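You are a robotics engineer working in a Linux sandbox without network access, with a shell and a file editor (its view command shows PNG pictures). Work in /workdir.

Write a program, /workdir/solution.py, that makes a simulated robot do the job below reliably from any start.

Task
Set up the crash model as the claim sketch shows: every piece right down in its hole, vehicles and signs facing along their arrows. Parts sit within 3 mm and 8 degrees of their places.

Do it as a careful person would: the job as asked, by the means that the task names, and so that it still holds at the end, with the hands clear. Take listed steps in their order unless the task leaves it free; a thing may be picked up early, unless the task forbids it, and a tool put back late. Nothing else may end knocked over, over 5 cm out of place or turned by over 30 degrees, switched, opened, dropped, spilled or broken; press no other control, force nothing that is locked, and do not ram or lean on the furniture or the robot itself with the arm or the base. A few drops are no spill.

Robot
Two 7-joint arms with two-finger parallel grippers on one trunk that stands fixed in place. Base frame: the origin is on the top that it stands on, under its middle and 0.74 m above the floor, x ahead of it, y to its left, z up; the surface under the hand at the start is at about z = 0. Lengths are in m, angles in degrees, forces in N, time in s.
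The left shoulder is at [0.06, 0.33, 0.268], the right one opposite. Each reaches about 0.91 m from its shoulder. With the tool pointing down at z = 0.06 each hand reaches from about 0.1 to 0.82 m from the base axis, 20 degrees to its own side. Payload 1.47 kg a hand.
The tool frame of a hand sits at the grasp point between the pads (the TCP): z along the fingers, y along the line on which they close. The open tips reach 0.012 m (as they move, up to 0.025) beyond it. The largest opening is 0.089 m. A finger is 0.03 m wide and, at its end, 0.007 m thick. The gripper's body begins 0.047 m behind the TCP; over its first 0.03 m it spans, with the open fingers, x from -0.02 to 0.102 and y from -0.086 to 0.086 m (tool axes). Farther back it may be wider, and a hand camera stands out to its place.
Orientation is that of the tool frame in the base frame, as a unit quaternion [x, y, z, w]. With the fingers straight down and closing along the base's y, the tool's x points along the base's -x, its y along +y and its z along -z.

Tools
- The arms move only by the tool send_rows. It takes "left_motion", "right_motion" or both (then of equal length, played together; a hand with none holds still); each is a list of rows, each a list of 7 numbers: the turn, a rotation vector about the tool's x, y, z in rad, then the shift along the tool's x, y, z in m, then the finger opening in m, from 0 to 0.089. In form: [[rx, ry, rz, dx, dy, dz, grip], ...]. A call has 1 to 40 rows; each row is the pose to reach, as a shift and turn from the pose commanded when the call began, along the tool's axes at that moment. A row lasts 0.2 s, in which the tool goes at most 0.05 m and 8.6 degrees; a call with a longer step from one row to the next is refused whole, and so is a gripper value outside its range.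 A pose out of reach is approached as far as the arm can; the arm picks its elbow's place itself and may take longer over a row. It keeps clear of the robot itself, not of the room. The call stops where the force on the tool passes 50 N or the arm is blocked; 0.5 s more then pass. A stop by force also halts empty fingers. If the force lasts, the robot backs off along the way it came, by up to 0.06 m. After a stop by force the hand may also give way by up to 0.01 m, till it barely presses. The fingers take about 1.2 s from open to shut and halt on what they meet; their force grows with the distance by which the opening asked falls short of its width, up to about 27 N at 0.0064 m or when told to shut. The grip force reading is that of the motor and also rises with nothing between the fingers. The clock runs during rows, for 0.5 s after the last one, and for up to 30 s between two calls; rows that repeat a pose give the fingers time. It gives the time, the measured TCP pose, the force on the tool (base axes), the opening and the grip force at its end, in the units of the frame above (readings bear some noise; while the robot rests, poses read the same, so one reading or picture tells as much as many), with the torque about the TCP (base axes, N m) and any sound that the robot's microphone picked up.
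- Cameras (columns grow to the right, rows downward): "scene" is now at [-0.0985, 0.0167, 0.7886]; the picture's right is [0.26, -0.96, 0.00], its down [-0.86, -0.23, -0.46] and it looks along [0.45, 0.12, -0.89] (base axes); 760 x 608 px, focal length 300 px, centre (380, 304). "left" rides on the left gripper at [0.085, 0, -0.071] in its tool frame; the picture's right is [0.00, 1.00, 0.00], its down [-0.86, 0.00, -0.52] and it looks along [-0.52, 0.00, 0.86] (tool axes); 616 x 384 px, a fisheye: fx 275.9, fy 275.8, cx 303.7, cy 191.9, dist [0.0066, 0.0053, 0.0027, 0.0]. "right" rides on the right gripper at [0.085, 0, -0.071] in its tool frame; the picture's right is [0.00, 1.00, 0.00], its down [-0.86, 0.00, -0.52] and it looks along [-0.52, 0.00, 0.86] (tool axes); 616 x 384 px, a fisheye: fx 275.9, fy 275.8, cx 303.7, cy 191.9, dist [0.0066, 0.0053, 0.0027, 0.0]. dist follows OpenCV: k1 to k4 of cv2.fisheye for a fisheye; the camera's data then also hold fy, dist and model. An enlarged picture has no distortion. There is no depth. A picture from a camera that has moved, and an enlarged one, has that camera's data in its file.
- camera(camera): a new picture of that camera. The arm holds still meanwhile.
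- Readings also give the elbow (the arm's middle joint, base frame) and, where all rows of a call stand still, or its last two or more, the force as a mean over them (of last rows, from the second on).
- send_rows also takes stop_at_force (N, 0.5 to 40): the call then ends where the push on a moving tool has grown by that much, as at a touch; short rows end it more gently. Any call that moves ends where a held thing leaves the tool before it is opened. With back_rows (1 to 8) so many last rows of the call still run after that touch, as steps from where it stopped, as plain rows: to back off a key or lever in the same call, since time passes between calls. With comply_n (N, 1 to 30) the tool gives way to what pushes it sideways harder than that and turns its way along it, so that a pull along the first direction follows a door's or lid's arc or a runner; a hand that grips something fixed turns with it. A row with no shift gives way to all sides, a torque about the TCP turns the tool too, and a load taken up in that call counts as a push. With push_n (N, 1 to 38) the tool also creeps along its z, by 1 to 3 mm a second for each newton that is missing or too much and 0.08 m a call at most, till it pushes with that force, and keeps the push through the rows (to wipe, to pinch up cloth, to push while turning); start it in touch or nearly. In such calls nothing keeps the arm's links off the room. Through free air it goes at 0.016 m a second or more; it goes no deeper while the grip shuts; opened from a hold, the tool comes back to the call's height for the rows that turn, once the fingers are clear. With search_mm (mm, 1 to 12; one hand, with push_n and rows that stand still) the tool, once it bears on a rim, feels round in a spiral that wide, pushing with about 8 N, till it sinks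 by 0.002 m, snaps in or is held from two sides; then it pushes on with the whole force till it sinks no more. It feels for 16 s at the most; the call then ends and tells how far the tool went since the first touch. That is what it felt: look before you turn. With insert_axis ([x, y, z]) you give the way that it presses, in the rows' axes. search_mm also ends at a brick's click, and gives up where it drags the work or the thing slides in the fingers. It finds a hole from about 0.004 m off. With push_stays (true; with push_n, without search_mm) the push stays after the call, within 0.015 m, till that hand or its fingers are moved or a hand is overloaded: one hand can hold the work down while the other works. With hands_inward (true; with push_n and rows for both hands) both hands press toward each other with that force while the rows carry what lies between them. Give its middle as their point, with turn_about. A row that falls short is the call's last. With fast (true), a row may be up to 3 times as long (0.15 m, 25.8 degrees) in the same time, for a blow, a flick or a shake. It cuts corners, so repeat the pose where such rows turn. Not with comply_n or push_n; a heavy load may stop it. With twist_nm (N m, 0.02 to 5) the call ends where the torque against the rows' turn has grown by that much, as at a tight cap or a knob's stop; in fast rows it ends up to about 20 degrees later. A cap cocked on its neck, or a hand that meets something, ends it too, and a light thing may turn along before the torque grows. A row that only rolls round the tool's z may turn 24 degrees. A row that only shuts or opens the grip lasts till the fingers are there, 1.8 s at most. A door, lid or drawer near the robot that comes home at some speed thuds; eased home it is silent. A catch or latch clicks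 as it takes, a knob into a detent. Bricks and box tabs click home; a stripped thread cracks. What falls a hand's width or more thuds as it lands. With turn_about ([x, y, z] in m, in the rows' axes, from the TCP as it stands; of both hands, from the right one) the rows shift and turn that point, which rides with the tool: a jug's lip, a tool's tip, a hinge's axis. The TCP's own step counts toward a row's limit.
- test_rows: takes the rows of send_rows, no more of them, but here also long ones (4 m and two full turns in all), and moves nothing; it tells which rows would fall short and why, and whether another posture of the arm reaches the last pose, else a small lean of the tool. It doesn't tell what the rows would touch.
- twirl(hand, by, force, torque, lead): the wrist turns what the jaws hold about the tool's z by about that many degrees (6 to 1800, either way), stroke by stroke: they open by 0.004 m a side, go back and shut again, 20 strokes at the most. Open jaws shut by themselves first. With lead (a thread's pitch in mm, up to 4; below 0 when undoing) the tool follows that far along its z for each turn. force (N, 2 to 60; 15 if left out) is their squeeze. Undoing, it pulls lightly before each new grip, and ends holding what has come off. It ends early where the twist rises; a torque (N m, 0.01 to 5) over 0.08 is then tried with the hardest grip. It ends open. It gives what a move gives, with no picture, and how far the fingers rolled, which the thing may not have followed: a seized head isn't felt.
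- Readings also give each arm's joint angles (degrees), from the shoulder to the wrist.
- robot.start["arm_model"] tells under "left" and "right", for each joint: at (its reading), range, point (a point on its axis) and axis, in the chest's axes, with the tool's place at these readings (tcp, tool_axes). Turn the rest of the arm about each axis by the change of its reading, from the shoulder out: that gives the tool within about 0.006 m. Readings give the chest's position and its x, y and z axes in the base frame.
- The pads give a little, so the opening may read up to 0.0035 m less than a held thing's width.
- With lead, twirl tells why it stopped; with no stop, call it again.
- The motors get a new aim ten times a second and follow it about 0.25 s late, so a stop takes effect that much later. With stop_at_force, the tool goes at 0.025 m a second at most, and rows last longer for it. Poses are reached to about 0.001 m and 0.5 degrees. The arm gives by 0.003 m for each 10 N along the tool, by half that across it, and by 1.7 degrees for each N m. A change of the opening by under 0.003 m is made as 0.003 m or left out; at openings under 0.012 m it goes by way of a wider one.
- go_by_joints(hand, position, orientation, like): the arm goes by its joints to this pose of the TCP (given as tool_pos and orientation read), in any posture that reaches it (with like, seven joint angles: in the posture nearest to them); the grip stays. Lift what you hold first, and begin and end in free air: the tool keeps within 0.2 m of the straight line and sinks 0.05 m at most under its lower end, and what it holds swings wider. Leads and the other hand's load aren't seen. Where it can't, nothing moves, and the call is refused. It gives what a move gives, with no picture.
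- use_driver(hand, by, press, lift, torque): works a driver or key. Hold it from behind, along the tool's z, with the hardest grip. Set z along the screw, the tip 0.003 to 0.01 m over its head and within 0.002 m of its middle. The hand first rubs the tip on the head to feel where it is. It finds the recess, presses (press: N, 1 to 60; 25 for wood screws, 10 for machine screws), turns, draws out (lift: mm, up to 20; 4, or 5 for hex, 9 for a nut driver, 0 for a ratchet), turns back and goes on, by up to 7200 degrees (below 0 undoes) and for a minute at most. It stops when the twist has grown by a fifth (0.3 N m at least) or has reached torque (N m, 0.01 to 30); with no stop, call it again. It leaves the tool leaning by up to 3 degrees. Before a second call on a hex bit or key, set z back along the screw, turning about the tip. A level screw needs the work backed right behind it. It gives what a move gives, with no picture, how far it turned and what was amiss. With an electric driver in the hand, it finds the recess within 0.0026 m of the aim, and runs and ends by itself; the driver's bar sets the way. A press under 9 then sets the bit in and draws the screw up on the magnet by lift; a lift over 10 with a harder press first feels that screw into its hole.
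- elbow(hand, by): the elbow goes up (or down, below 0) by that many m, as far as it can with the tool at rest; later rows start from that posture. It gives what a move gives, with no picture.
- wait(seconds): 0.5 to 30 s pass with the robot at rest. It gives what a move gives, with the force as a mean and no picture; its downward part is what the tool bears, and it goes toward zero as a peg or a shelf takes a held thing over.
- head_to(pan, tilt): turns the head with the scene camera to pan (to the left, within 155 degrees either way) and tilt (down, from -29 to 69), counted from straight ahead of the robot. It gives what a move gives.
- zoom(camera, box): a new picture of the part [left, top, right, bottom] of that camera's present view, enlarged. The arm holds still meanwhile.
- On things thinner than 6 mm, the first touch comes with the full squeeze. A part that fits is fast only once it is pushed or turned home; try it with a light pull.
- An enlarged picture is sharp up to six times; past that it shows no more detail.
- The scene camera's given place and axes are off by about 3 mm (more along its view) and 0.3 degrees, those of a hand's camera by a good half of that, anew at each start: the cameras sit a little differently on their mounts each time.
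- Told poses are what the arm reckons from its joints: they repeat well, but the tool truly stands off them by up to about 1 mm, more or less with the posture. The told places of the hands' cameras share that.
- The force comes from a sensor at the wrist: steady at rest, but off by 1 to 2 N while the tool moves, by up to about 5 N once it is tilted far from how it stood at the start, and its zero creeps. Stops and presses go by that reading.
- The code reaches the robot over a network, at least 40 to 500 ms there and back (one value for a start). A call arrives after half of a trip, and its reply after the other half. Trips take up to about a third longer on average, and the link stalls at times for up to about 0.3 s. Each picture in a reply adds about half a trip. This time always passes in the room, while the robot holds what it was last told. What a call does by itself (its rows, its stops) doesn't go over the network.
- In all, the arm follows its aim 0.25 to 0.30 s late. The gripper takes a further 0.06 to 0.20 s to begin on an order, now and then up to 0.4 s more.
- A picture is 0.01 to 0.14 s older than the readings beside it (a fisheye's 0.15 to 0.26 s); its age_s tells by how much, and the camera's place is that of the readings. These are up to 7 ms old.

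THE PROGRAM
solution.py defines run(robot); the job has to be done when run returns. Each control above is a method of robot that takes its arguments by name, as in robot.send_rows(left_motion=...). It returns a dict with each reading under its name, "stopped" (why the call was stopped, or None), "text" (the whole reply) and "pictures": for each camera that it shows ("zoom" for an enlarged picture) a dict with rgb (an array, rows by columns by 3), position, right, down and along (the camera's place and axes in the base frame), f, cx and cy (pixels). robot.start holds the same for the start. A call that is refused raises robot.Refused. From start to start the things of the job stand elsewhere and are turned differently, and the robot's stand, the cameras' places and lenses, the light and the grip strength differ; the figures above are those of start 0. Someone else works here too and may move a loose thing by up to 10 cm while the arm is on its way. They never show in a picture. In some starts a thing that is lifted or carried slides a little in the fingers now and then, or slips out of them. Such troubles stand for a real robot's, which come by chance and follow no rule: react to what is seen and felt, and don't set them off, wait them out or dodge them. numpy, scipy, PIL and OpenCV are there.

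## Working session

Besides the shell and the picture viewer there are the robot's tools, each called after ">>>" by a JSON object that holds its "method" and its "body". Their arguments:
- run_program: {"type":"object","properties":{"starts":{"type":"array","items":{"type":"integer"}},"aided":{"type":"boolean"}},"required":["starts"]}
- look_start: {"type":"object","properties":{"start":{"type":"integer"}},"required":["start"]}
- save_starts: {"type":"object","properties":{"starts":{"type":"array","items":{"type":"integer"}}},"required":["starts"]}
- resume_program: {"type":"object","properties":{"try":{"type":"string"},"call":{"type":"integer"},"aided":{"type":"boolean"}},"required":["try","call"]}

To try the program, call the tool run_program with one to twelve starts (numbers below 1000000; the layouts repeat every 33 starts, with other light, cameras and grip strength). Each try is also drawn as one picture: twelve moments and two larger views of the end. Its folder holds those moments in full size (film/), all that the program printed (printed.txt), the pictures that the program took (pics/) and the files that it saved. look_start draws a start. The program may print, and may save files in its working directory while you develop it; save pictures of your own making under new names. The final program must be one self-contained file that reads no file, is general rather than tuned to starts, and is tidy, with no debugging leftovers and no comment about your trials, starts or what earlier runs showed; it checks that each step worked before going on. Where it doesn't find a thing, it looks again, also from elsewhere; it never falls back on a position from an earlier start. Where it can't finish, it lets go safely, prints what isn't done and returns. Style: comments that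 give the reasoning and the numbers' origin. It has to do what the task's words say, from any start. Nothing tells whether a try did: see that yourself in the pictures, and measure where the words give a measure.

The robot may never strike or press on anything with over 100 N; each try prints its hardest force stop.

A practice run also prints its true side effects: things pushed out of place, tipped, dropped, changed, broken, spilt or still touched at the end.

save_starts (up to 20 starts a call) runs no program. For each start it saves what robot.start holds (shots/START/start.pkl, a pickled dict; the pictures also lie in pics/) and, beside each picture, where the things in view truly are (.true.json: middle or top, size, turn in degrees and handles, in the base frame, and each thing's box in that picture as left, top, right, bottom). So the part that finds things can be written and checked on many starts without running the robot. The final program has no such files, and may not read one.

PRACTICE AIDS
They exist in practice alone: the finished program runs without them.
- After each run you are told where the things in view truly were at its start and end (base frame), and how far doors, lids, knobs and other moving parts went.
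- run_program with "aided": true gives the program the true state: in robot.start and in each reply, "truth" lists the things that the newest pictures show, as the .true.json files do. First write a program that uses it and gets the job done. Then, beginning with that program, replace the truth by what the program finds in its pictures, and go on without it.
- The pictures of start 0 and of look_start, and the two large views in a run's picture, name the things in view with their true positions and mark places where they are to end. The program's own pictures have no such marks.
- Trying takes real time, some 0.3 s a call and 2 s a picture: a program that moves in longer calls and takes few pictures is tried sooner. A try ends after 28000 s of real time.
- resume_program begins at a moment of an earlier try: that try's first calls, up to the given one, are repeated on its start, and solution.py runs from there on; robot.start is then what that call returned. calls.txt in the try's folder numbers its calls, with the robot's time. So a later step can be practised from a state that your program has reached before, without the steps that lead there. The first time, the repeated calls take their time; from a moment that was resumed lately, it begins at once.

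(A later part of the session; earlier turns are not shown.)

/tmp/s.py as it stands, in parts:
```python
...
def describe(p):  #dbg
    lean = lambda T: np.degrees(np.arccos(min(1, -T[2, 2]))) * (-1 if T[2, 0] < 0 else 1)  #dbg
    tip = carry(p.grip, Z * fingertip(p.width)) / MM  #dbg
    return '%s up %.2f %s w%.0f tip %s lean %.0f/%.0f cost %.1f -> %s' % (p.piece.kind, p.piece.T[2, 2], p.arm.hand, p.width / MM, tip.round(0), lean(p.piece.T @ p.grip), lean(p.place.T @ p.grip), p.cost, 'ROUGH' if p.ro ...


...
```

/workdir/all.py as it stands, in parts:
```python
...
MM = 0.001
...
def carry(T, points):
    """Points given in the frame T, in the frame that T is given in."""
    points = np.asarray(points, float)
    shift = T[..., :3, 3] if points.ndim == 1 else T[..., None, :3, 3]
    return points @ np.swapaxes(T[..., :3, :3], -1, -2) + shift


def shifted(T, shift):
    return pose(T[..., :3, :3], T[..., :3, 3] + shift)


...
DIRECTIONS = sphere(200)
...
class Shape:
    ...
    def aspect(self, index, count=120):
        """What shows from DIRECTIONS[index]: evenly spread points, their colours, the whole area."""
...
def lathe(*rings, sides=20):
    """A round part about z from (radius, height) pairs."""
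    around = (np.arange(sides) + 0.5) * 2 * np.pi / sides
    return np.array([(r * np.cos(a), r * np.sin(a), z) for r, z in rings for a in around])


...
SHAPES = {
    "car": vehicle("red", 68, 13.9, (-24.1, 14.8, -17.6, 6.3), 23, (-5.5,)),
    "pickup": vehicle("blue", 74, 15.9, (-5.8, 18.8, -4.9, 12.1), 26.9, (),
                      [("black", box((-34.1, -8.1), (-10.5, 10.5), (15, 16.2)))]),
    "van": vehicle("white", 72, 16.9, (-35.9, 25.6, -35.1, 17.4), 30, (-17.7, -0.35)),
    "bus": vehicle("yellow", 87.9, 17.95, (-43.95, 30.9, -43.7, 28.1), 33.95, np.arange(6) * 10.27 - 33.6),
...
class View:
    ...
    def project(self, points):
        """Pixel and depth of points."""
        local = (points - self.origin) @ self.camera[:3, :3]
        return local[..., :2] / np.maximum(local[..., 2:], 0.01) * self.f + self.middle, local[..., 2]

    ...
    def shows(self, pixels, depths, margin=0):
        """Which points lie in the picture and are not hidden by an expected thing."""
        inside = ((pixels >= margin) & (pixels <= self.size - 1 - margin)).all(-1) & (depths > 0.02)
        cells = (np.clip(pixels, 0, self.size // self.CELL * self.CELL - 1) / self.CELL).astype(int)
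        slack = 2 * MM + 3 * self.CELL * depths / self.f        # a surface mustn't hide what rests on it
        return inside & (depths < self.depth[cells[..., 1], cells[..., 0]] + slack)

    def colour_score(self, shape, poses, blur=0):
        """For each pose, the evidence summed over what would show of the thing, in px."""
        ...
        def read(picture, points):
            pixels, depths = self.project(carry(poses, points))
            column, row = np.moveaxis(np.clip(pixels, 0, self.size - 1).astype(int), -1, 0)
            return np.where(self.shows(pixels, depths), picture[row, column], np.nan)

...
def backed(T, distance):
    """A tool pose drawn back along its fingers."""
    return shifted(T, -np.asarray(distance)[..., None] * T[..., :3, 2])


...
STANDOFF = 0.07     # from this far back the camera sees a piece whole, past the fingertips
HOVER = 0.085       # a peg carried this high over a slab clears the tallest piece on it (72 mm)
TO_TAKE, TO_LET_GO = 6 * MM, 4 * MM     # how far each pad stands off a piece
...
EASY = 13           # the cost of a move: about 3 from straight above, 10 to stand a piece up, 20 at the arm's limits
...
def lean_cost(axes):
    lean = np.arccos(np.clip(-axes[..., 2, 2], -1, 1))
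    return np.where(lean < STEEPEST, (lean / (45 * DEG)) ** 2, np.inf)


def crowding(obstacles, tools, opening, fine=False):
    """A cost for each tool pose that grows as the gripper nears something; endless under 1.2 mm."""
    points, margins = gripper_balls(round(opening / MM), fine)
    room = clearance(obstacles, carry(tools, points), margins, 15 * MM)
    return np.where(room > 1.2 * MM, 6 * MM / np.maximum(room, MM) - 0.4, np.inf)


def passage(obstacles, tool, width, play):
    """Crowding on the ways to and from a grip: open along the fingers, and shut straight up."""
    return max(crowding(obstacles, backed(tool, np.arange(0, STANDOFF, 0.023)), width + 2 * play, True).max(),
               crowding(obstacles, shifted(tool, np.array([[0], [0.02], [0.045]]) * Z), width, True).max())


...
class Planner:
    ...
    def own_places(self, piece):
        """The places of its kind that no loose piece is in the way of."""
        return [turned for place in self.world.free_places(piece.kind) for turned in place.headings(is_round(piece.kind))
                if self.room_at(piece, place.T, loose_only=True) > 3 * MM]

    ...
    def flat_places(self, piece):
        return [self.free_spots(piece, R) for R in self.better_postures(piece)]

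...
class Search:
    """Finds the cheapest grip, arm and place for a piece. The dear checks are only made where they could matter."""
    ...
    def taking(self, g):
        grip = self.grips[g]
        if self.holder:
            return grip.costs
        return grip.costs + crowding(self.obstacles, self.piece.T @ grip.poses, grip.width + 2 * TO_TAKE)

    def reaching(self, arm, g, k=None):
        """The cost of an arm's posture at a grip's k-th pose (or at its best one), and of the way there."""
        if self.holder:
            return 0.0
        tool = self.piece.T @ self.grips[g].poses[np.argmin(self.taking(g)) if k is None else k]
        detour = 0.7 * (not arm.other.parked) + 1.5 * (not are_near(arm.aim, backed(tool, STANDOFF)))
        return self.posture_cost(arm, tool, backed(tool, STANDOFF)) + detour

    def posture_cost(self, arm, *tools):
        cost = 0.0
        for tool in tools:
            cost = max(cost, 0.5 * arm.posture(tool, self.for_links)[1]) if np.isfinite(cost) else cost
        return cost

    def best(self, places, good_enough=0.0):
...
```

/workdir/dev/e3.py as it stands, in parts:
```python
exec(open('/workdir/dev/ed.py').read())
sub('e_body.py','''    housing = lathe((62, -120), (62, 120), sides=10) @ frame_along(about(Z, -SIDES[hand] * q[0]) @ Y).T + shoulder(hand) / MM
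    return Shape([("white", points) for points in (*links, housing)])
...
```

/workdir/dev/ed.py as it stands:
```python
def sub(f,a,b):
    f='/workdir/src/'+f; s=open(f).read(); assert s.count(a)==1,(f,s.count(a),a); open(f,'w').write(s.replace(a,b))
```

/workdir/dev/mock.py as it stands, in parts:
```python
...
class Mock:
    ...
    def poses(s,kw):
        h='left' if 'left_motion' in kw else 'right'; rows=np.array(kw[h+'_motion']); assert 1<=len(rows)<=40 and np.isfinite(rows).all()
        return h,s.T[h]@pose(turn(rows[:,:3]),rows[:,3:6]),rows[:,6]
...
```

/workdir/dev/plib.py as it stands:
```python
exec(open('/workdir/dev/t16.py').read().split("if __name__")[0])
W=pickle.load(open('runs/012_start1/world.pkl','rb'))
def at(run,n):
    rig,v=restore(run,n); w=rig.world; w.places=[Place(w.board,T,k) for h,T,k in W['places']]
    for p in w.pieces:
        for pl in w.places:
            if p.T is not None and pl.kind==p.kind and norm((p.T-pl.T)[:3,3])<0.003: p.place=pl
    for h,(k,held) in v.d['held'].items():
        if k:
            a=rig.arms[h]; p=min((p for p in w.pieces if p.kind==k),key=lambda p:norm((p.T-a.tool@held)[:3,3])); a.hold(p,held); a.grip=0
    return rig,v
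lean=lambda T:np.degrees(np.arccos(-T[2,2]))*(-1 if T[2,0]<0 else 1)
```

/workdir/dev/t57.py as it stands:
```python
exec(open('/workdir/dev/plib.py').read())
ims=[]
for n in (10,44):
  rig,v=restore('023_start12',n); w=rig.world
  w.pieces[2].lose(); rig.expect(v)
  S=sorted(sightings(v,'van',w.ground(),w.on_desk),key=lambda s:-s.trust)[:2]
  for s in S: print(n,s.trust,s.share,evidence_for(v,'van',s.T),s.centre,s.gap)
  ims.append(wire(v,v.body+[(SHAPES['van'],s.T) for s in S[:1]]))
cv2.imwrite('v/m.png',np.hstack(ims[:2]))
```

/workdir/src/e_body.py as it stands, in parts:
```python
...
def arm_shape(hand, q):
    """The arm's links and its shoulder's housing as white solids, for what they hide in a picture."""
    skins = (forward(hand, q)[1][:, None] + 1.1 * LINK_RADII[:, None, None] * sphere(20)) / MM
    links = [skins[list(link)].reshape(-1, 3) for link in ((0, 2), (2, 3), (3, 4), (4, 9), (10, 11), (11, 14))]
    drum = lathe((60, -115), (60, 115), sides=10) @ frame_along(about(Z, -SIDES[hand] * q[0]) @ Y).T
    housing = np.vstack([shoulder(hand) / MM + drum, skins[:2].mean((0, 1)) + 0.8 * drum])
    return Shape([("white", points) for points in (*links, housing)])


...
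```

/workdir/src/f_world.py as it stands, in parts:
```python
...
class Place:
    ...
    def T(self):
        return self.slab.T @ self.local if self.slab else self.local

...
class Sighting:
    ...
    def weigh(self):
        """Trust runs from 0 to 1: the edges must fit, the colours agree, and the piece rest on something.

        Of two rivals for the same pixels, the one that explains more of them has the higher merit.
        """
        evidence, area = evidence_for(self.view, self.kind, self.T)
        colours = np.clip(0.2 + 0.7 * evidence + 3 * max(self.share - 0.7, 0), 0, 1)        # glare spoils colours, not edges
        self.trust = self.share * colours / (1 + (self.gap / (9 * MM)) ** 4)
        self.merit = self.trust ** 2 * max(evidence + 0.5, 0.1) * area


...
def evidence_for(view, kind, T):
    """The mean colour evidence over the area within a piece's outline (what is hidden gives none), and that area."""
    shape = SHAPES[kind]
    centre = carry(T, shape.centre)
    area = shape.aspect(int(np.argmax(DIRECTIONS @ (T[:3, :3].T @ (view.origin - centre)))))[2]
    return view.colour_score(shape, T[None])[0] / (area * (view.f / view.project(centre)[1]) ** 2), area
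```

```bash
cd /workdir; cat dev/ed.py; grep -n "evidence_for" src/*.py; sed -n '/def aspect/,/^$/p' src/a_geom.py
```

```text
def sub(f,a,b):
    f='/workdir/src/'+f; s=open(f).read(); assert s.count(a)==1,(f,s.count(a),a); open(f,'w').write(s.replace(a,b))
src/f_world.py:295:        evidence, area = evidence_for(self.view, self.kind, self.T)
src/f_world.py:343:                  if score > 0.5 * options[0][1] and evidence_for(view, kind, T)[0] > 0.25]
src/f_world.py:349:def evidence_for(view, kind, T):
    def aspect(self, index, count=120):
        """What shows from DIRECTIONS[index]: evenly spread points, their colours, the whole area."""
        if index not in self.aspects:
            frame = frame_along(DIRECTIONS[index])
            flat = self.corners @ frame
            low, high = flat.min(0), flat.max(0)
            k = np.arange(5 * count)[:, None]
            spread = (0.5 + k * [0.7548777, 0.5698403]) % 1        # the R2 low-discrepancy sequence
            start = np.column_stack([low[:2] + spread * (high - low)[:2], np.full(len(k), high[2] + MM)]) @ frame.T
            t, which = self.cast(start, -DIRECTIONS[index])
            hits = np.flatnonzero(which >= 0)
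            area = np.prod((high - low)[:2]) * len(hits) / len(k)
            hits = np.resize(hits, count)
            self.aspects[index] = start[hits] - t[hits, None] * DIRECTIONS[index], self.colours[which[hits]], area
        return self.aspects[index]
```

```bash
cd /workdir; cat src/a_geom.py src/d_find.py
```

```text
"""Sets up the crash model as the claim sketch shows it.

Every thing of the job is known by its shape, as a union of coloured convex solids. A thing is
found by its colours and then measured by its edges. The sketch is read for the hole and the
heading of each piece. Each piece is then looked at closely, taken with a grip that also suits
its hole, measured in the fingers together with the board, eased in, and checked.

Lengths are in m and angles in rad, except in the shapes, which are in mm.
"""
import re  #dbg
from contextlib import suppress
from functools import cached_property, lru_cache, partial
from itertools import chain, islice, product, tee

import cv2
import numpy as np
from scipy.ndimage import gaussian_filter
from scipy.optimize import linear_sum_assignment
from scipy.spatial import ConvexHull
from scipy.spatial.transform import Rotation

cv2.setNumThreads(1)

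MM = 0.001
DEG = np.pi / 180
X, Y, Z = np.eye(3)


# ---------------------------------------------------------------- poses

def turn(vector):
    """Rotation matrix of a rotation vector (or of many)."""
    return Rotation.from_rotvec(vector).as_matrix()


def turn_of(matrix):
    """Rotation vector of a rotation matrix (or of many)."""
    return Rotation.from_matrix(matrix).as_rotvec()


def pose(rotation=np.eye(3), position=(0, 0, 0)):
    """4 x 4 pose; stacks of rotations or positions give a stack of poses."""
    rotation, position = np.asarray(rotation, float), np.asarray(position, float)
    T = np.zeros(np.broadcast_shapes(rotation.shape[:-2], position.shape[:-1]) + (4, 4))
    T[..., :3, :3], T[..., :3, 3], T[..., 3, 3] = rotation, position, 1
    return T


def inverse(T):
    back = np.swapaxes(T[..., :3, :3], -1, -2)
    return pose(back, -(back @ T[..., :3, 3:])[..., 0])


def carry(T, points):
    """Points given in the frame T, in the frame that T is given in."""
    points = np.asarray(points, float)
    shift = T[..., :3, 3] if points.ndim == 1 else T[..., None, :3, 3]
    return points @ np.swapaxes(T[..., :3, :3], -1, -2) + shift


def shifted(T, shift):
    return pose(T[..., :3, :3], T[..., :3, 3] + shift)


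def nudged(T, step, centre):
    """T turned by step[3:] about the point `centre`, then shifted by step[:3]."""
    R = turn(step[..., 3:])
    return pose(R @ T[:3, :3], R @ (T[:3, 3] - centre) + centre + step[..., :3])


def norm(v):
    return np.linalg.norm(v, axis=-1)


def unit(v):
    v = np.asarray(v, float)
    return v / np.maximum(norm(v), 1e-12)[..., None]


def angle_between(A, B):
    """Angle of the turn from pose (or rotation) A to B."""
    trace = (A[..., :3, :3] * B[..., :3, :3]).sum((-1, -2))
    return np.arccos(np.clip((trace - 1) / 2, -1, 1))


def yaw_of(T):
    return np.arctan2(T[1, 0], T[0, 0])


def frame_along(z):
    """Some rotation whose z axis is z."""
    x = unit(np.cross(X if abs(z[0]) < 0.9 else Y, z))
    return np.column_stack([x, np.cross(z, x), z])


def sphere(count):
    """Evenly spread directions (a Fibonacci spiral)."""
    k = np.arange(count) + 0.5
    z, around = 1 - 2 * k / count, k * np.pi * (3 - 5 ** 0.5)
    return np.column_stack([np.sqrt(1 - z * z) * np.cos(around), np.sqrt(1 - z * z) * np.sin(around), z])


def grid(*axes):
    return np.stack(np.meshgrid(*axes, indexing="ij"), -1).reshape(-1, len(axes))


# ---------------------------------------------------------------- shapes

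DIRECTIONS = sphere(200)


class Solid:
    """The convex hull of some points (mm), in one colour."""

    def __init__(self, colour, points):
        self.colour = COLOUR_INDEX[colour]
        self.hull = ConvexHull(np.asarray(points, float) * MM)
        self.corners = self.hull.points[self.hull.vertices]
        _, distinct = np.unique(np.round(self.hull.equations, 5) + 0.0, axis=0, return_index=True)
        self.planes = self.hull.equations[distinct].astype(np.float32)

    def enter(self, origin, rays):
        """How far along each ray the solid is entered; inf where it is missed."""
        normals = self.planes[:, :3]
        outside = normals @ np.atleast_2d(origin).astype(np.float32).T + self.planes[:, 3:]
        closing = -normals @ np.atleast_2d(rays).astype(np.float32).T
        closing[np.abs(closing) < 1e-9] = -1e-9
        t = outside / closing
        near = np.where(closing > 0, t, 0).max(0)
        far = np.where(closing < 0, t, np.inf).min(0)
        return np.where(near < far, near, np.inf)

    def edge_points(self, pitch):
        """Rows of: point on an edge, the edge's direction, the normals of its two faces."""
        hull, rows = self.hull, []
        normals = hull.equations[:, :3]
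        for face, k in product(range(len(normals)), range(3)):
            other = hull.neighbors[face, k]
            if other > face and normals[face] @ normals[other] < 0.99999:
                a, b = hull.points[np.delete(hull.simplices[face], k)]
                count = int(norm(b - a) / pitch + 0.6)
                rest = [*unit(b - a), *normals[face], *normals[other]]
                rows += [[*(a + (b - a) * (i + 0.5) / count), *rest] for i in range(count)]
        return np.array(rows).reshape(-1, 12)


class Shape:
    """A rigid thing: a list of (colour, points), and the spacing (mm) at which edges are read."""

    def __init__(self, parts, pitch=1.0):
        self.solids = [Solid(*part) for part in parts]
        self.pitch = pitch * MM
        self.colours = np.array([solid.colour for solid in self.solids] + [UNKNOWN])
        corners = np.vstack([solid.corners for solid in self.solids])
        self.corners = corners[ConvexHull(corners).vertices]
        self.centre = (corners.min(0) + corners.max(0)) / 2
        self.radius = norm(self.corners - self.centre).max()
        self.aspects = {}

    def cast(self, origin, rays):
        """Distance to the first solid along each ray, and its index (-1: none)."""
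        t = np.array([solid.enter(origin, rays) for solid in self.solids])
        nearest = t.min(0)
        return nearest, np.where(np.isfinite(nearest), t.argmin(0), -1)

    @cached_property
    def edges(self):
        rows = [solid.edge_points(self.pitch) for solid in self.solids]
        return np.vstack(rows), np.repeat(np.arange(len(rows)), [len(r) for r in rows])

    def aspect(self, index, count=120):
        """What shows from DIRECTIONS[index]: evenly spread points, their colours, the whole area."""
        if index not in self.aspects:
            frame = frame_along(DIRECTIONS[index])
            flat = self.corners @ frame
            low, high = flat.min(0), flat.max(0)
            k = np.arange(5 * count)[:, None]
            spread = (0.5 + k * [0.7548777, 0.5698403]) % 1        # the R2 low-discrepancy sequence
            start = np.column_stack([low[:2] + spread * (high - low)[:2], np.full(len(k), high[2] + MM)]) @ frame.T
            t, which = self.cast(start, -DIRECTIONS[index])
            hits = np.flatnonzero(which >= 0)
            area = np.prod((high - low)[:2]) * len(hits) / len(k)
            hits = np.resize(hits, count)
            self.aspects[index] = start[hits] - t[hits, None] * DIRECTIONS[index], self.colours[which[hits]], area
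        return self.aspects[index]


def box(xs, ys, zs):
    return grid(xs, ys, zs)


def prism(outline, ys):
    """An outline in x and z, drawn out along y."""
    return np.array([(x, y, z) for x, z in outline for y in ys], float)


def lathe(*rings, sides=20):
    """A round part about z from (radius, height) pairs."""
    around = (np.arange(sides) + 0.5) * 2 * np.pi / sides
    return np.array([(r * np.cos(a), r * np.sin(a), z) for r, z in rings for a in around])


def bevelled(points, by):
    low, high = points.min(0), points.max(0)
    core = (low + high) / 2 + (points - (low + high) / 2) * (1 - 2 * by / (high - low))
    return np.vstack([core + sign * by * axis for axis in (X, Y, Z) for sign in (1, -1)])


# ---------------------------------------------------------------- finding pieces

VEHICLES = ("car", "pickup", "van", "bus")
SIGNS = ("stop sign", "speed sign", "school sign")
# What gives each kind away: colours, the height (mm) of that part's middle, and its radius (mm).
LANDMARKS = {
    "car": (["red"], 12, 14), "pickup": (["blue"], 13, 14), "van": (["white"], 16, 15), "bus": (["yellow"], 18, 16),
    "marker": (["pink"], 45, 6), "hydrant": (["red"], 12, 7), "barrel": (["orange"], 14, 7),
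    "stop sign": (["red", "grey"], 52, 8), "speed sign": (["white", "grey"], 52, 8),
    "school sign": (["yellow", "grey"], 52, 8), "tree": (["green"], 40, 14), "lamp": (["cream", "black"], 62, 5),
}
QUARTER_TURNS = pose(turn(np.arange(4)[:, None] * 90 * DEG * Z))
HALF_TURN = QUARTER_TURNS[2]


def is_round(kind):
    return kind not in VEHICLES + SIGNS


def spread_out(directions, apart):
    kept = []
    for direction in directions:
        if all(direction @ other < np.cos(apart) for other in kept):
            kept.append(direction)
    return kept


@lru_cache(None)
def postures(kind, any_way):
    """Rotations in which a piece can rest on a flat top, or, with any_way, lean on something."""
    shape = SHAPES[kind]
    volumes = np.array([solid.hull.volume for solid in shape.solids])
    mass_centre = volumes @ np.array([solid.corners.mean(0) for solid in shape.solids]) / volumes.sum()
    planes = ConvexHull(shape.corners).equations
    heights = -(planes[:, :3] @ mass_centre + planes[:, 3])
    feet = mass_centre + heights[:, None] * planes[:, :3]
    stable = (feet @ planes[:, :3].T + planes[:, 3]).max(1) < 0.2 * MM        # the weight falls within that face
    downs = [-Z, *planes[stable, :3][np.argsort(heights[stable])], *(sphere(50) if any_way else [])]
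    if is_round(kind):        # rolling about its axis hardly changes its looks
        downs = [np.array([np.hypot(d[0], d[1]), 0, d[2]]) for d in downs]
    rotations = []
    for down in spread_out(downs, 12 * DEG):
        upright = Rotation.align_vectors([-Z], [down])[0].as_matrix()
        yaws = [0] if is_round(kind) and abs(down[2]) > 0.99 else np.arange(0, 360, 20 if any_way else 15)
        rotations += [turn(Z * yaw * DEG) @ upright for yaw in yaws]
    return np.array(rotations)


class Ground:
    """The desk with the slabs (board and holders) on it."""

    def __init__(self, slabs):
        self.slabs = [(inverse(T), shape.corners.max(0)[:2], T[2, 3]) for shape, T in slabs]

    def height(self, points, inset=1.5 * MM):
        height = np.zeros(points.shape[:-1])
        for back, half, top in self.slabs:
            height[(np.abs(carry(back, points)[..., :2]) < half - inset).all(-1)] = top
        return height

    def seated(self, T):
        """Whether a piece stands with its peg sunk into a slab."""
        top = self.height(T[None, :3, 3])[0]
        return top > 0 and T[2, 2] > 0.97 and T[2, 3] < top + PEG_LENGTH / 2

    def gap_below(self, shape):
        """A function that gives a pose's least gap to the ground and the point where that is."""
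        skin = np.vstack([shape.corners, shape.edges[0][::8, :3]])

        def gap(T):
            points = T[None, :3, 3] if self.seated(T) else carry(T, skin)
            gaps = points[:, 2] - self.height(points)
            return gaps.min(), points[np.argmin(gaps)]
        return gap


def peaks(view, kind, allowed, count):
    """Pixels where the kind's landmark colours gather; `allowed` tells which places to search."""
    colours, height, radius = LANDMARKS[kind]
    found = []
    rays = view.rays((grid(*map(range, view.depth.shape))[:, ::-1] + 0.5) * view.CELL - 0.5)
    mask = np.zeros(len(rays), bool)
    for z in (10 * MM, height * MM + BOARD_TOP):
        depths = (z - view.origin[2]) / np.minimum(rays[:, 2], -1e-3)
        mask |= allowed(view.origin + rays * depths[:, None]) & (depths < view.depth.ravel() + 0.02)
    if not mask.any():
        return found
    size = radius * MM * view.f / np.median(depths[mask]) / view.CELL
    for colour in colours:
        evidence = cv2.resize(np.maximum(view.evidence(COLOUR_INDEX[colour]), -0.3), view.depth.shape[::-1],
                              interpolation=cv2.INTER_AREA)
        blob = cv2.GaussianBlur(evidence, (0, 0), 0.6 * size) - 0.7 * cv2.GaussianBlur(evidence, (0, 0), 2 * size)
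        tops = (blob == cv2.dilate(blob, np.ones((2 * int(size) + 3,) * 2))) & mask.reshape(blob.shape) & (blob > 0.12)
        order = np.argsort(-blob[tops])[:count]
        found += list((np.argwhere(tops)[order, ::-1] + 0.5) * view.CELL)
    return found


def guesses(view, kind, ground, pixel, any_way, keep):
    """The likeliest poses of a piece whose landmark shows near that pixel, with their colour scores."""
    shape, (_, height, radius) = SHAPES[kind], LANDMARKS[kind]
    R, landmark, ray = postures(kind, any_way), Z * height * MM, view.rays(pixel)
    sunk = R[:, 2, 2] > 0.999
    rest = -(R[:, 2] @ shape.corners.T).min(1)
    R = np.concatenate([R, R, R[sunk]])
    z = np.concatenate([rest, rest + HOLDER_TOP, np.full(sunk.sum(), HOLDER_TOP + MM)])
    on_slab = np.arange(len(R)) >= len(rest)
    marks = view.origin + ray * ((z + (R @ landmark)[:, 2] - view.origin[2]) / ray[2])[:, None]
    poses = pose(R, marks - R @ landmark)
    poses = poses[~on_slab | (ground.height(carry(poses, shape.centre), -10 * MM) > 0)]
    reach = radius * MM * (0.9 if kind in VEHICLES else 0.6)
    px = view.f / norm(marks[0] - view.origin)
    poses = np.concatenate([shifted(poses, step) for step in grid((-reach, 0, reach), (-reach, 0, reach), (0,))])
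    scores = view.colour_score(shape, poses, round(0.3 * reach * px, 0))
    best = []
    while len(best) < keep and scores.max() > 0:
        T = poses[np.argmax(scores)]
        scores[(angle_between(poses, T) < 35 * DEG) & (np.abs(poses[:, 2, 3] - T[2, 3]) < 8 * MM)] = 0
        score = partial(view.colour_score, shape, blur=round(MM * px, 0))
        best.append(climb(score, shape, T, [0.4 * reach, 0.4 * reach, MM], [4 * DEG, 4 * DEG, 8 * DEG]))
    return best


def settle(view, kind, ground, T):
    """Measures a resting piece from a guess: its pose, and the share of its outline seen."""
    shape = SHAPES[kind]
    return fit_edges(shape, T, view, stiffness(8 * MM, 12 * DEG), view.reaches(T[:3, 3], 3.5, 2, 1, 0.7),
                     gap_below=ground.gap_below(shape))
```

```bash
cd /workdir; cp -r src src_bak6; python - <<'E'
exec(open('dev/ed.py').read())
sub('f_world.py','''    """The mean colour evidence over the area within a piece's outline (what is hidden gives none), and that area."""
    shape = SHAPES[kind]
    centre = carry(T, shape.centre)
    area = shape.aspect(int(np.argmax(DIRECTIONS @ (T[:3, :3].T @ (view.origin - centre)))))[2]
    return view.colour_score(shape, T[None])[0] / (area * (view.f / view.project(centre)[1]) ** 2), area
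''','''    """The mean colour evidence within a piece's outline (what is hidden gives none), that area, and the part of it that shows."""
    shape = SHAPES[kind]
    centre = carry(T, shape.centre)
    points, _, area = shape.aspect(int(np.argmax(DIRECTIONS @ (T[:3, :3].T @ (view.origin - centre)))))
    evidence = view.colour_score(shape, T[None])[0] / (area * (view.f / view.project(centre)[1]) ** 2)
    return evidence, area, view.shows(*view.project(carry(T, points))).mean()
''')
sub('f_world.py','''        """Trust runs from 0 to 1: the edges must fit, the colours agree, and the piece rest on something.
''','''        """Trust runs from 0 to 1: the edges must fit, the colours agree, half the piece show, and it must rest on something.
''')
sub('f_world.py','evidence, area = evidence_for(self.view, self.kind, self.T)','evidence, area, shown = evidence_for(self.view, self.kind, self.T)')
sub('f_world.py','self.trust = self.share * colours / (1','self.trust = self.share * colours * min(2 * shown, 1) / (1')
sub('e_body.py','lathe((60, -115), (60, 115), sides=10)','lathe((65, -115), (65, 115), sides=10)')
sub('e_body.py','+ 0.8 * drum','+ 0.9 * drum')
E
python dev/t57.py
```

```text
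(no output)
```

View /workdir/v/m.png

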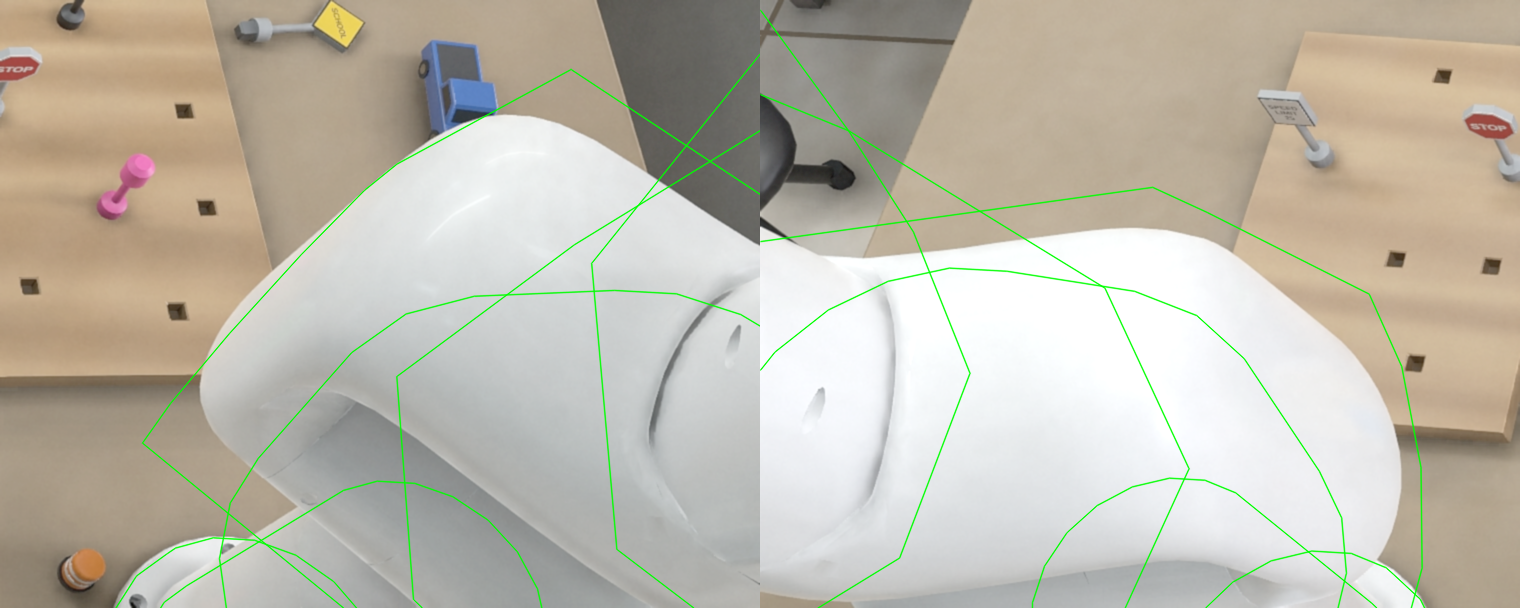

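```bash
cd /workdir; grep -n "school" runs/023_start12/log.txt | cut -c1-220 | head -60
```

```text
30:[5] read school sign (150, 70, 0) 0 match 0.89 lead 6098
58:[35]   found school sign scene 0.73 [ 427. -414.    6.] up -0.08
151:[61]   examined school sign as school sign 0.86 [ 429.1 -416.9    5.5] moved 4.0 up -0.07 gap 0.1 plain
519:[133] MOVE school sign up -0.07 right w14 tip [ 1.  0. 15.] lean 17/16 cost 7.5 -> flat [ 1.  -0.  -0.1] t=613
525:[133]   examined school sign as school sign 0.91 [ 428.  -418.3    6.1] moved 1.9 up -0.03 gap -0.1 plain
528:[149]   replan school sign up -0.03 right w14 tip [-2.  0. 16.] lean 9/6 cost 5.9 -> flat [ 1.  -0.  -0.1]
533:[150]   put school sign up -0.06 right w14 tip [-2. -0. 16.] lean 9/7 cost 5.1 -> flat [ 1.  -0.  -0.1]
543:[150]   examined school sign as school sign 0.92 [ 259.9 -278.1   23.5] moved 0.7 up -0.05 gap 0.2 plain
546:[173] MOVE school sign up -0.05 right w14 tip [ 1.  0. 15.] lean 17/16 cost 6.6 -> flat [ 1.  -0.  -0.1] t=694
550:[173]   examined school sign as school sign 0.87 [ 261.  -278.3   23.7] moved 1.1 up -0.03 gap -0.3 plain
553:[194]   replan school sign up -0.03 right w14 tip [ 1.  0. 15.] lean 18/16 cost 6.7 -> flat [ 1.  -0.  -0.1]
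558:[196]   put school sign up -0.06 right w14 tip [ 1. -0. 15.] lean 18/18 cost 3.9 -> flat [ 1.  -0.  -0.1]
564:[196] SETBACK Setback('there is no place for the school sign') 
587:[205]   found school sign scene 0.73 [ 164. -154.    5.] up -0.07
599:[210]   examined school sign as school sign 0.90 [ 162.5 -153.6    5.5] moved 1.6 up -0.07 gap 0.1 plain
690:[238] MOVE school sign up -0.07 left w14 tip [ 1.  0. 15.] lean 17/16 cost 6.6 -> flat [ 1.  -0.  -0.1] t=945
695:[238]   examined school sign as school sign 0.86 [ 160.6 -154.4    5.2] moved 2.1 up -0.05 gap -0.5 plain
698:[247]   replan school sign up -0.05 left w14 tip [ 1.  0. 15.] lean 18/16 cost 6.3 -> flat [ 1.  -0.  -0.1]
703:[249]   put school sign up -0.06 left w14 tip [ 1. -1. 15.] lean 18/17 cost 1.3 -> flat [ 1.  -0.  -0.1]
712:[250]   examined school sign as school sign 0.93 [ 259.9 -278.5   23.7] moved 1.1 up -0.04 gap -0.1 plain
715:[257] no plan for school sign
742:[289] no plan for school sign
774:[328] no plan for school sign
809:[369] no plan for school sign
841:[392] MOVE school sign up -0.04 left w14 tip [ 1.  0. 15.] lean 18/16 cost 6.5 -> flat [ 1.  -0.  -0.1] t=1266
846:[393]   examined school sign as school sign 0.89 [ 259.8 -278.7   23.4] moved 0.3 up -0.05 gap -0.2 plain
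849:[393]   replan school sign up -0.05 left w14 tip [ 1.  0. 15.] lean 17/16 cost 5.2 -> flat [ 1.  -0.  -0.1]
854:[393]   put school sign up -0.06 left w14 tip [ 1. -1. 16.] lean 18/17 cost 1.8 -> flat [ 1.  -0.  -0.1]
864:[394]   examined school sign as school sign 0.87 [319.8 320.9  23.7] moved 0.7 up -0.03 gap -0.1 plain
867:[394] MOVE school sign up -0.03 right w5 tip [ 6.  0. 14.] lean 52/-40 cost 11.9 -> OWN t=1299
873:[394]   examined school sign as school sign 0.87 [322.  321.5  25. ] moved 2.6 up -0.06 gap 0.5 plain
876:[394]   replan school sign up -0.06 right w5 tip [ 6.  0. 14.] lean 53/-40 cost 9.4 -> OWN
881:[394]   put school sign up -0.05 right w5 tip [ 6.  0. 14.] lean 53/-40 cost 1.9 -> OWN
912:[395]   sits? school sign right share 0.82 [-0.03  0.12 -0.1 ] [ 0.07  0.12 -0.1 ]
958:[403]   examined school sign as school sign 0.82 [ 420.2 -128.5   49.9] moved 1.9 up 1.00 gap -0.2 plain
961:[403]   sits? school sign right share 0.82 [0.21 0.09 0.04] [ 0.05 -0.28  0.36]
```

```bash
cd /workdir; cat > dev/t59.py <<'E'
exec(open('/workdir/dev/simplan.py').read().split("if __name__")[0])
exec(open('/workdir/dev/plib.py').read())
rig,v=at('023_start12',119); w=rig.world; P=Planner(rig); p=w.pieces[11]
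print([(q.kind,q.T[:3,3].round(3)) for q in w.pieces if q.T is not None and not q.place])
def why(p):
  S=Search(rig,p); place=P.own_places(p)[0]; print('place',place.T[:3,3].round(3),'piece',p.T[:3,3].round(3),p.T[:3,2].round(2),p.T[:3,0].round(2))
  known=S.extra+lean_cost(place.T[:3,:3]@S.axes)
  for g in np.flatnonzero(np.isfinite(known)):
    grip=S.grips[g]; t=S.taking(g); puts=place.T@grip.poses; c=crowding(S.obstacles,puts,grip.width+2*TO_LET_GO)
    ok=np.isfinite(t+c)
    if not np.isfinite(t).any(): continue
    k=np.argmin(t+c) if ok.any() else np.argmin(t)
    print(g,'w%.0f'%(grip.width/MM),'lean %.0f/%.0f'%(lean(p.T@grip.poses[0]),lean(puts[0])),'known %.1f'%known[g],'take %d put %d both %d'%(np.isfinite(t).sum(),np.isfinite(c).sum(),ok.sum()),
      'reach',['%.1f'%S.reaching(a,g,k) for a in S.arms],'putreach',['%.1f'%S.posture_cost(a,puts[k],shifted(puts[k],Z*HOVER),backed(puts[k],STANDOFF)) for a in S.arms],
      'pass %.1f %.1f'%(passage(S.obstacles,p.T@grip.poses[k],grip.width,TO_TAKE),passage(S.obstacles,puts[k],grip.width,TO_LET_GO)))
why(p)
E
OMP_NUM_THREADS=1 python dev/t59.py
```

```text
[('school sign', array([ 0.275, -0.252,  0.025])), ('tree', array([0.547, 0.264, 0.044])), ('tree', array([ 0.483, -0.283,  0.009])), ('lamp', array([ 0.416, -0.277,  0.018]))]
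place [ 0.419 -0.125  0.018] piece [ 0.275 -0.252  0.025] [-0.5  -0.86 -0.05] [-0.04 -0.04  1.  ]
9 w5 lean -43/51 known 6.9 take 3 put 0 both 0 reach ['inf', 'inf'] putreach ['inf', '1.3'] pass 2.7 inf
13 w5 lean -33/61 known 4.6 take 1 put 1 both 1 reach ['inf', 'inf'] putreach ['inf', 'inf'] pass 1.5 inf
110 w5 lean 63/-31 known 2.4 take 4 put 4 both 3 reach ['inf', 'inf'] putreach ['inf', '0.2'] pass 1.8 inf
114 w5 lean 53/-41 known 2.2 take 2 put 3 both 2 reach ['inf', 'inf'] putreach ['inf', '1.3'] pass 1.8 inf
118 w5 lean 43/-51 known 2.2 take 3 put 0 both 0 reach ['inf', 'inf'] putreach ['inf', '1.1'] pass 2.7 inf
122 w5 lean 33/-61 known 2.4 take 1 put 0 both 0 reach ['inf', 'inf'] putreach ['inf', 'inf'] pass 1.5 inf
```

```bash
cd /workdir; sed -n 519,600p runs/023_start12/log.txt | cut -c1-200; cat > dev/t60.py <<'E'
exec(open('/workdir/dev/simplan.py').read().split("if __name__")[0])
exec(open('/workdir/dev/plib.py').read())
rig,v=at('023_start12',119); w=rig.world; P=Planner(rig); p=w.pieces[11]; T0=p.T.copy()
places=P.flat_places(p); print([len(x) for x in places])
for pl in places[-1]:
    p.T=T0; t=time.time(); m=Search(rig,p).best([pl],good_enough=6); t1=time.time()-t
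    p.T=pl.T; t=time.time(); r=Search(rig,p).best(P.own_places(p),good_enough=EASY)
    print((p.centre*1000).round(),'top %.0f'%np.degrees(np.arctan2(p.T[1,2],p.T[0,2])),'to: %s'%(m and '%.1f'%m.cost),'onward',r and describe(r),'%.1f %.1fs'%(t1,time.time()-t))
E
OMP_NUM_THREADS=1 python dev/t60.py
```

```text
[133] MOVE school sign up -0.07 right w14 tip [ 1.  0. 15.] lean 17/16 cost 7.5 -> flat [ 1.  -0.  -0.1] t=613
[133]   posture off [ 19.  -1. -16.  -0.  -3.   0.   3.] links 100 mm
[133]   posture off [-55.  -8.  59.   2.  31.  -5. -23.] links 86 mm
[133]   bearings left [ 0.3 -0.9  0.9] 0.4 deg
[133]   picture 115 right t=643
[133]     refit holder share 0.79 [ 0.03 -0.39 -0.05] [ 0.17 -0.14 -0.1 ]
[133]   examined school sign as school sign 0.91 [ 428.  -418.3    6.1] moved 1.9 up -0.03 gap -0.1 plain
[133]     rival 0.00
[133]       truth: err [ 0.  -0.3  1.1] yaw 117 tilt 92/94 z 0.005
[149]   replan school sign up -0.03 right w14 tip [-2.  0. 16.] lean 9/6 cost 5.9 -> flat [ 1.  -0.  -0.1]
[149]   gripped True gap 13.9 of 14.0 off [-0.12 -0.09  0.28]
[149]   picture 116 right t=668
[149]   in hand: share 0.84 moved [-0.5   0.42  0.71] [-0.25 -1.43  0.52]
[149]       truth: err [ 0.6 -0.6  0.7] yaw 131 tilt 93/94 z 0.05
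[150]   put school sign up -0.06 right w14 tip [-2. -0. 16.] lean 9/7 cost 5.1 -> flat [ 1.  -0.  -0.1]
[150]   posture off [-23.  36.   7.   4.  15. -34. -19.] links 58 mm
[150]   picture 117 right t=683
[150]   in hand: share 0.86 moved [-0.32 -0.04  0.45] [-0.19 -0.54 -0.17]
[150]       truth: err [-0.7 -0.4  0.6] yaw 176 tilt 94/94 z 0.107
[150]   stopped: send_rows stopped in row 6 (right hand): the force on the tool changed by as much as was asked; the commanded pose now lies on the row's line, as far along as the tool got
[150]   missed by 3.5 mm 0.3 deg [  84.  -62.  -76.  167.  -68.   73. -170.]
[150]   picture 118 right t=694
[150]     refit board share 0.78 [-0.98  5.94 -0.06] [ 0.8  -0.26  0.01]
[150]     refit holder share 0.91 [ 1.11  0.76 -0.26] [-0.02 -0.22 -0.22]
[150]   examined school sign as school sign 0.92 [ 259.9 -278.1   23.5] moved 0.7 up -0.05 gap 0.2 plain
[150]     rival 0.00
[150]       truth: err [-1.1  0.9  0.5] yaw 162 tilt 93/94 z 0.023
[173] MOVE school sign up -0.05 right w14 tip [ 1.  0. 15.] lean 17/16 cost 6.6 -> flat [ 1.  -0.  -0.1] t=694
[173]   posture off [-1.  0.  1. -0.  0. -0. -0.] links 77 mm
[173]   picture 119 right t=731
[173]     refit holder share 0.88 [ 1.   -0.26  0.22] [-0.15  0.03  0.04]
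[173]   examined school sign as school sign 0.87 [ 261.  -278.3   23.7] moved 1.1 up -0.03 gap -0.3 plain
[173]     rival 0.00
[173]       truth: err [-0.   0.7  0.7] yaw 148 tilt 92/94 z 0.023
[194]   replan school sign up -0.03 right w14 tip [ 1.  0. 15.] lean 18/16 cost 6.7 -> flat [ 1.  -0.  -0.1]
[194]   gripped True gap 13.9 of 14.0 off [-0.9   0.31 -0.21]
[194]   picture 120 right t=760
[194]   in hand: share 0.93 moved [0.04 0.45 0.89] [-0.53 -1.54  0.62]
[194]       truth: err [-0.2  0.1  0.6] yaw 155 tilt 93/94 z 0.068
[196]   put school sign up -0.06 right w14 tip [ 1. -0. 15.] lean 18/18 cost 3.9 -> flat [ 1.  -0.  -0.1]
[196]   posture off [-22.  18.  20.   2.  18. -11. -18.] links 81 mm
[196]   picture 121 right t=776
[196]     searched 30: 0.52 -> 0.91
[196]   in hand: share 0.91 moved [ 3.21 -0.45  2.21] [-0.46 -1.99 -1.01]
[196]       truth: err [-1.3  0.4  0.8] yaw 177 tilt 96/97 z 0.091
[196] SETBACK Setback('there is no place for the school sign') 
[196]   stopped: send_rows stopped in row 10 (right hand): the force on the tool changed by as much as was asked; the commanded pose now lies on the row's line, as far along as the tool got
[196]   missed by 4.9 mm 0.1 deg [ 108.  -13.  -52.  163.  -15.   44. -169.]
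[196]   posture off [ 53.  -6. -42.  -1. -10.   1.  10.] links 100 mm
[196]   bearings right [1.1 1.1 0.8] 0.1 deg
[196]   picture 122 scene t=794
[196]   still there? board 0.84 [ 1.79 -4.44  0.04]
[196]   still there? holder 0.89 [ 1.15  2.3  -0.  ]
[196]   still there? holder 0.82 [ 0.09 -1.18  0.37]
[196]   still there? sketch 0.85 [ 1.06 -0.49 -0.04]
[196]   still there? leaflet 0.83 [1.46 0.38 0.22]
[196]   picture 123 scene t=794
[196]   picture 124 scene t=794
[196]   picture 125 scene t=794
[196]   picture 126 scene t=794
[196]   picture 127 scene t=794
[196]   picture 128 scene t=794
[197]   picture 129 scene t=794
[197]   picture 130 scene t=794
[197]   picture 131 scene t=794
[197]   picture 132 scene t=794
[197]   picture 133 scene t=794
[197]   picture 134 scene t=794
[205]   found school sign scene 0.73 [ 164. -154.    5.] up -0.07
[207]   posture off [ 54.  -7. -34.  -1. -33.   4.  37.] links 100 mm
[208]   picture 135 left t=813
[208]   posture off [ 12.  -1. -10.   0.  -2.  -0.   2.] links 100 mm
[208]   posture off [ 73. -13. -43.  -2. -44.  10.  51.] links 100 mm
[208]   picture 136 right t=820
[209]   found van right 0.85 [ 184. -421.   19.] up 0.94
[209]   posture off [ 3. -0. -3.  0. -2.  0.  2.] links 66 mm
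[209]   bearings right [-1.07 -0.47 -0.42] 0.2 deg
[209]   picture 137 right t=826
[209]     refit board share 1.00 [ 2.06 -3.1   0.19] [-0.86  0.28 -0.04]
[209]     refit holder share 0.92 [ 0.5   0.95 -0.03] [-0.53 -0.03  0.21]
[210]   examined school sign as school sign 0.90 [ 162.5 -153.6    5.5] moved 1.6 up -0.07 gap 0.1 plain
[210]     rival 0.24
[28]
[340. 321.  23.] top 90 to: 6.6 onward None 5.1 0.1s
[340. 321.  23.] top 120 to: 6.6 onward None 0.3 0.1s
[340. 321.  23.] top 150 to: 7.2 onward None 0.3 0.0s
[340. 321.  23.] top 180 to: 7.1 onward None 0.3 0.0s
[340. 321.  23.] top -150 to: 6.9 onward None 0.3 0.0s
[340. 321.  23.] top -120 to: 6.9 onward None 0.3 0.1s
[340. 321.  23.] top -90 to: 7.5 onward None 0.3 0.1s
[ 160. -159.    5.] top 90 to: 8.3 onward None 0.3 0.1s
[ 160. -159.    5.] top 120 to: 8.0 onward None 0.3 0.1s
[ 160. -159.    5.] top 150 to: 7.1 onward None 0.3 0.1s
[ 160. -159.    5.] top 180 to: 6.9 onward None 0.3 0.0s
[ 160. -159.    5.] top -150 to: 6.9 onward None 0.3 0.0s
[ 160. -159.    5.] top -120 to: 6.9 onward None 0.3 0.0s
[ 160. -159.    5.] top -90 to: 6.9 onward None 0.3 0.0s
[140. 141.   5.] top 90 to: 6.8 onward None 0.3 0.0s
[140. 141.   5.] top 120 to: 6.7 onward None 0.3 0.0s
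[140. 141.   5.] top 150 to: 6.6 onward None 0.3 0.0s
[140. 141.   5.] top 180 to: 6.6 onward None 0.2 0.0s
[140. 141.   5.] top -150 to: 7.0 onward None 0.3 0.0s
[140. 141.   5.] top -120 to: 13.2 onward None 0.4 0.0s
[140. 141.   5.] top -90 to: 13.3 onward None 0.3 0.1s
[ 300. -439.    5.] top 90 to: 7.2 onward None 0.3 0.1s
[ 300. -439.    5.] top 120 to: 8.1 onward None 0.3 0.0s
[ 300. -439.    5.] top 150 to: 7.6 onward None 0.3 0.0s
[ 300. -439.    5.] top 180 to: 8.7 onward None 0.3 0.0s
[ 300. -439.    5.] top -150 to: 7.1 onward None 0.3 0.0s
[ 300. -439.    5.] top -120 to: 7.3 onward None 0.3 0.0s
[ 300. -439.    5.] top -90 to: 8.6 onward None 0.3 0.0s
```

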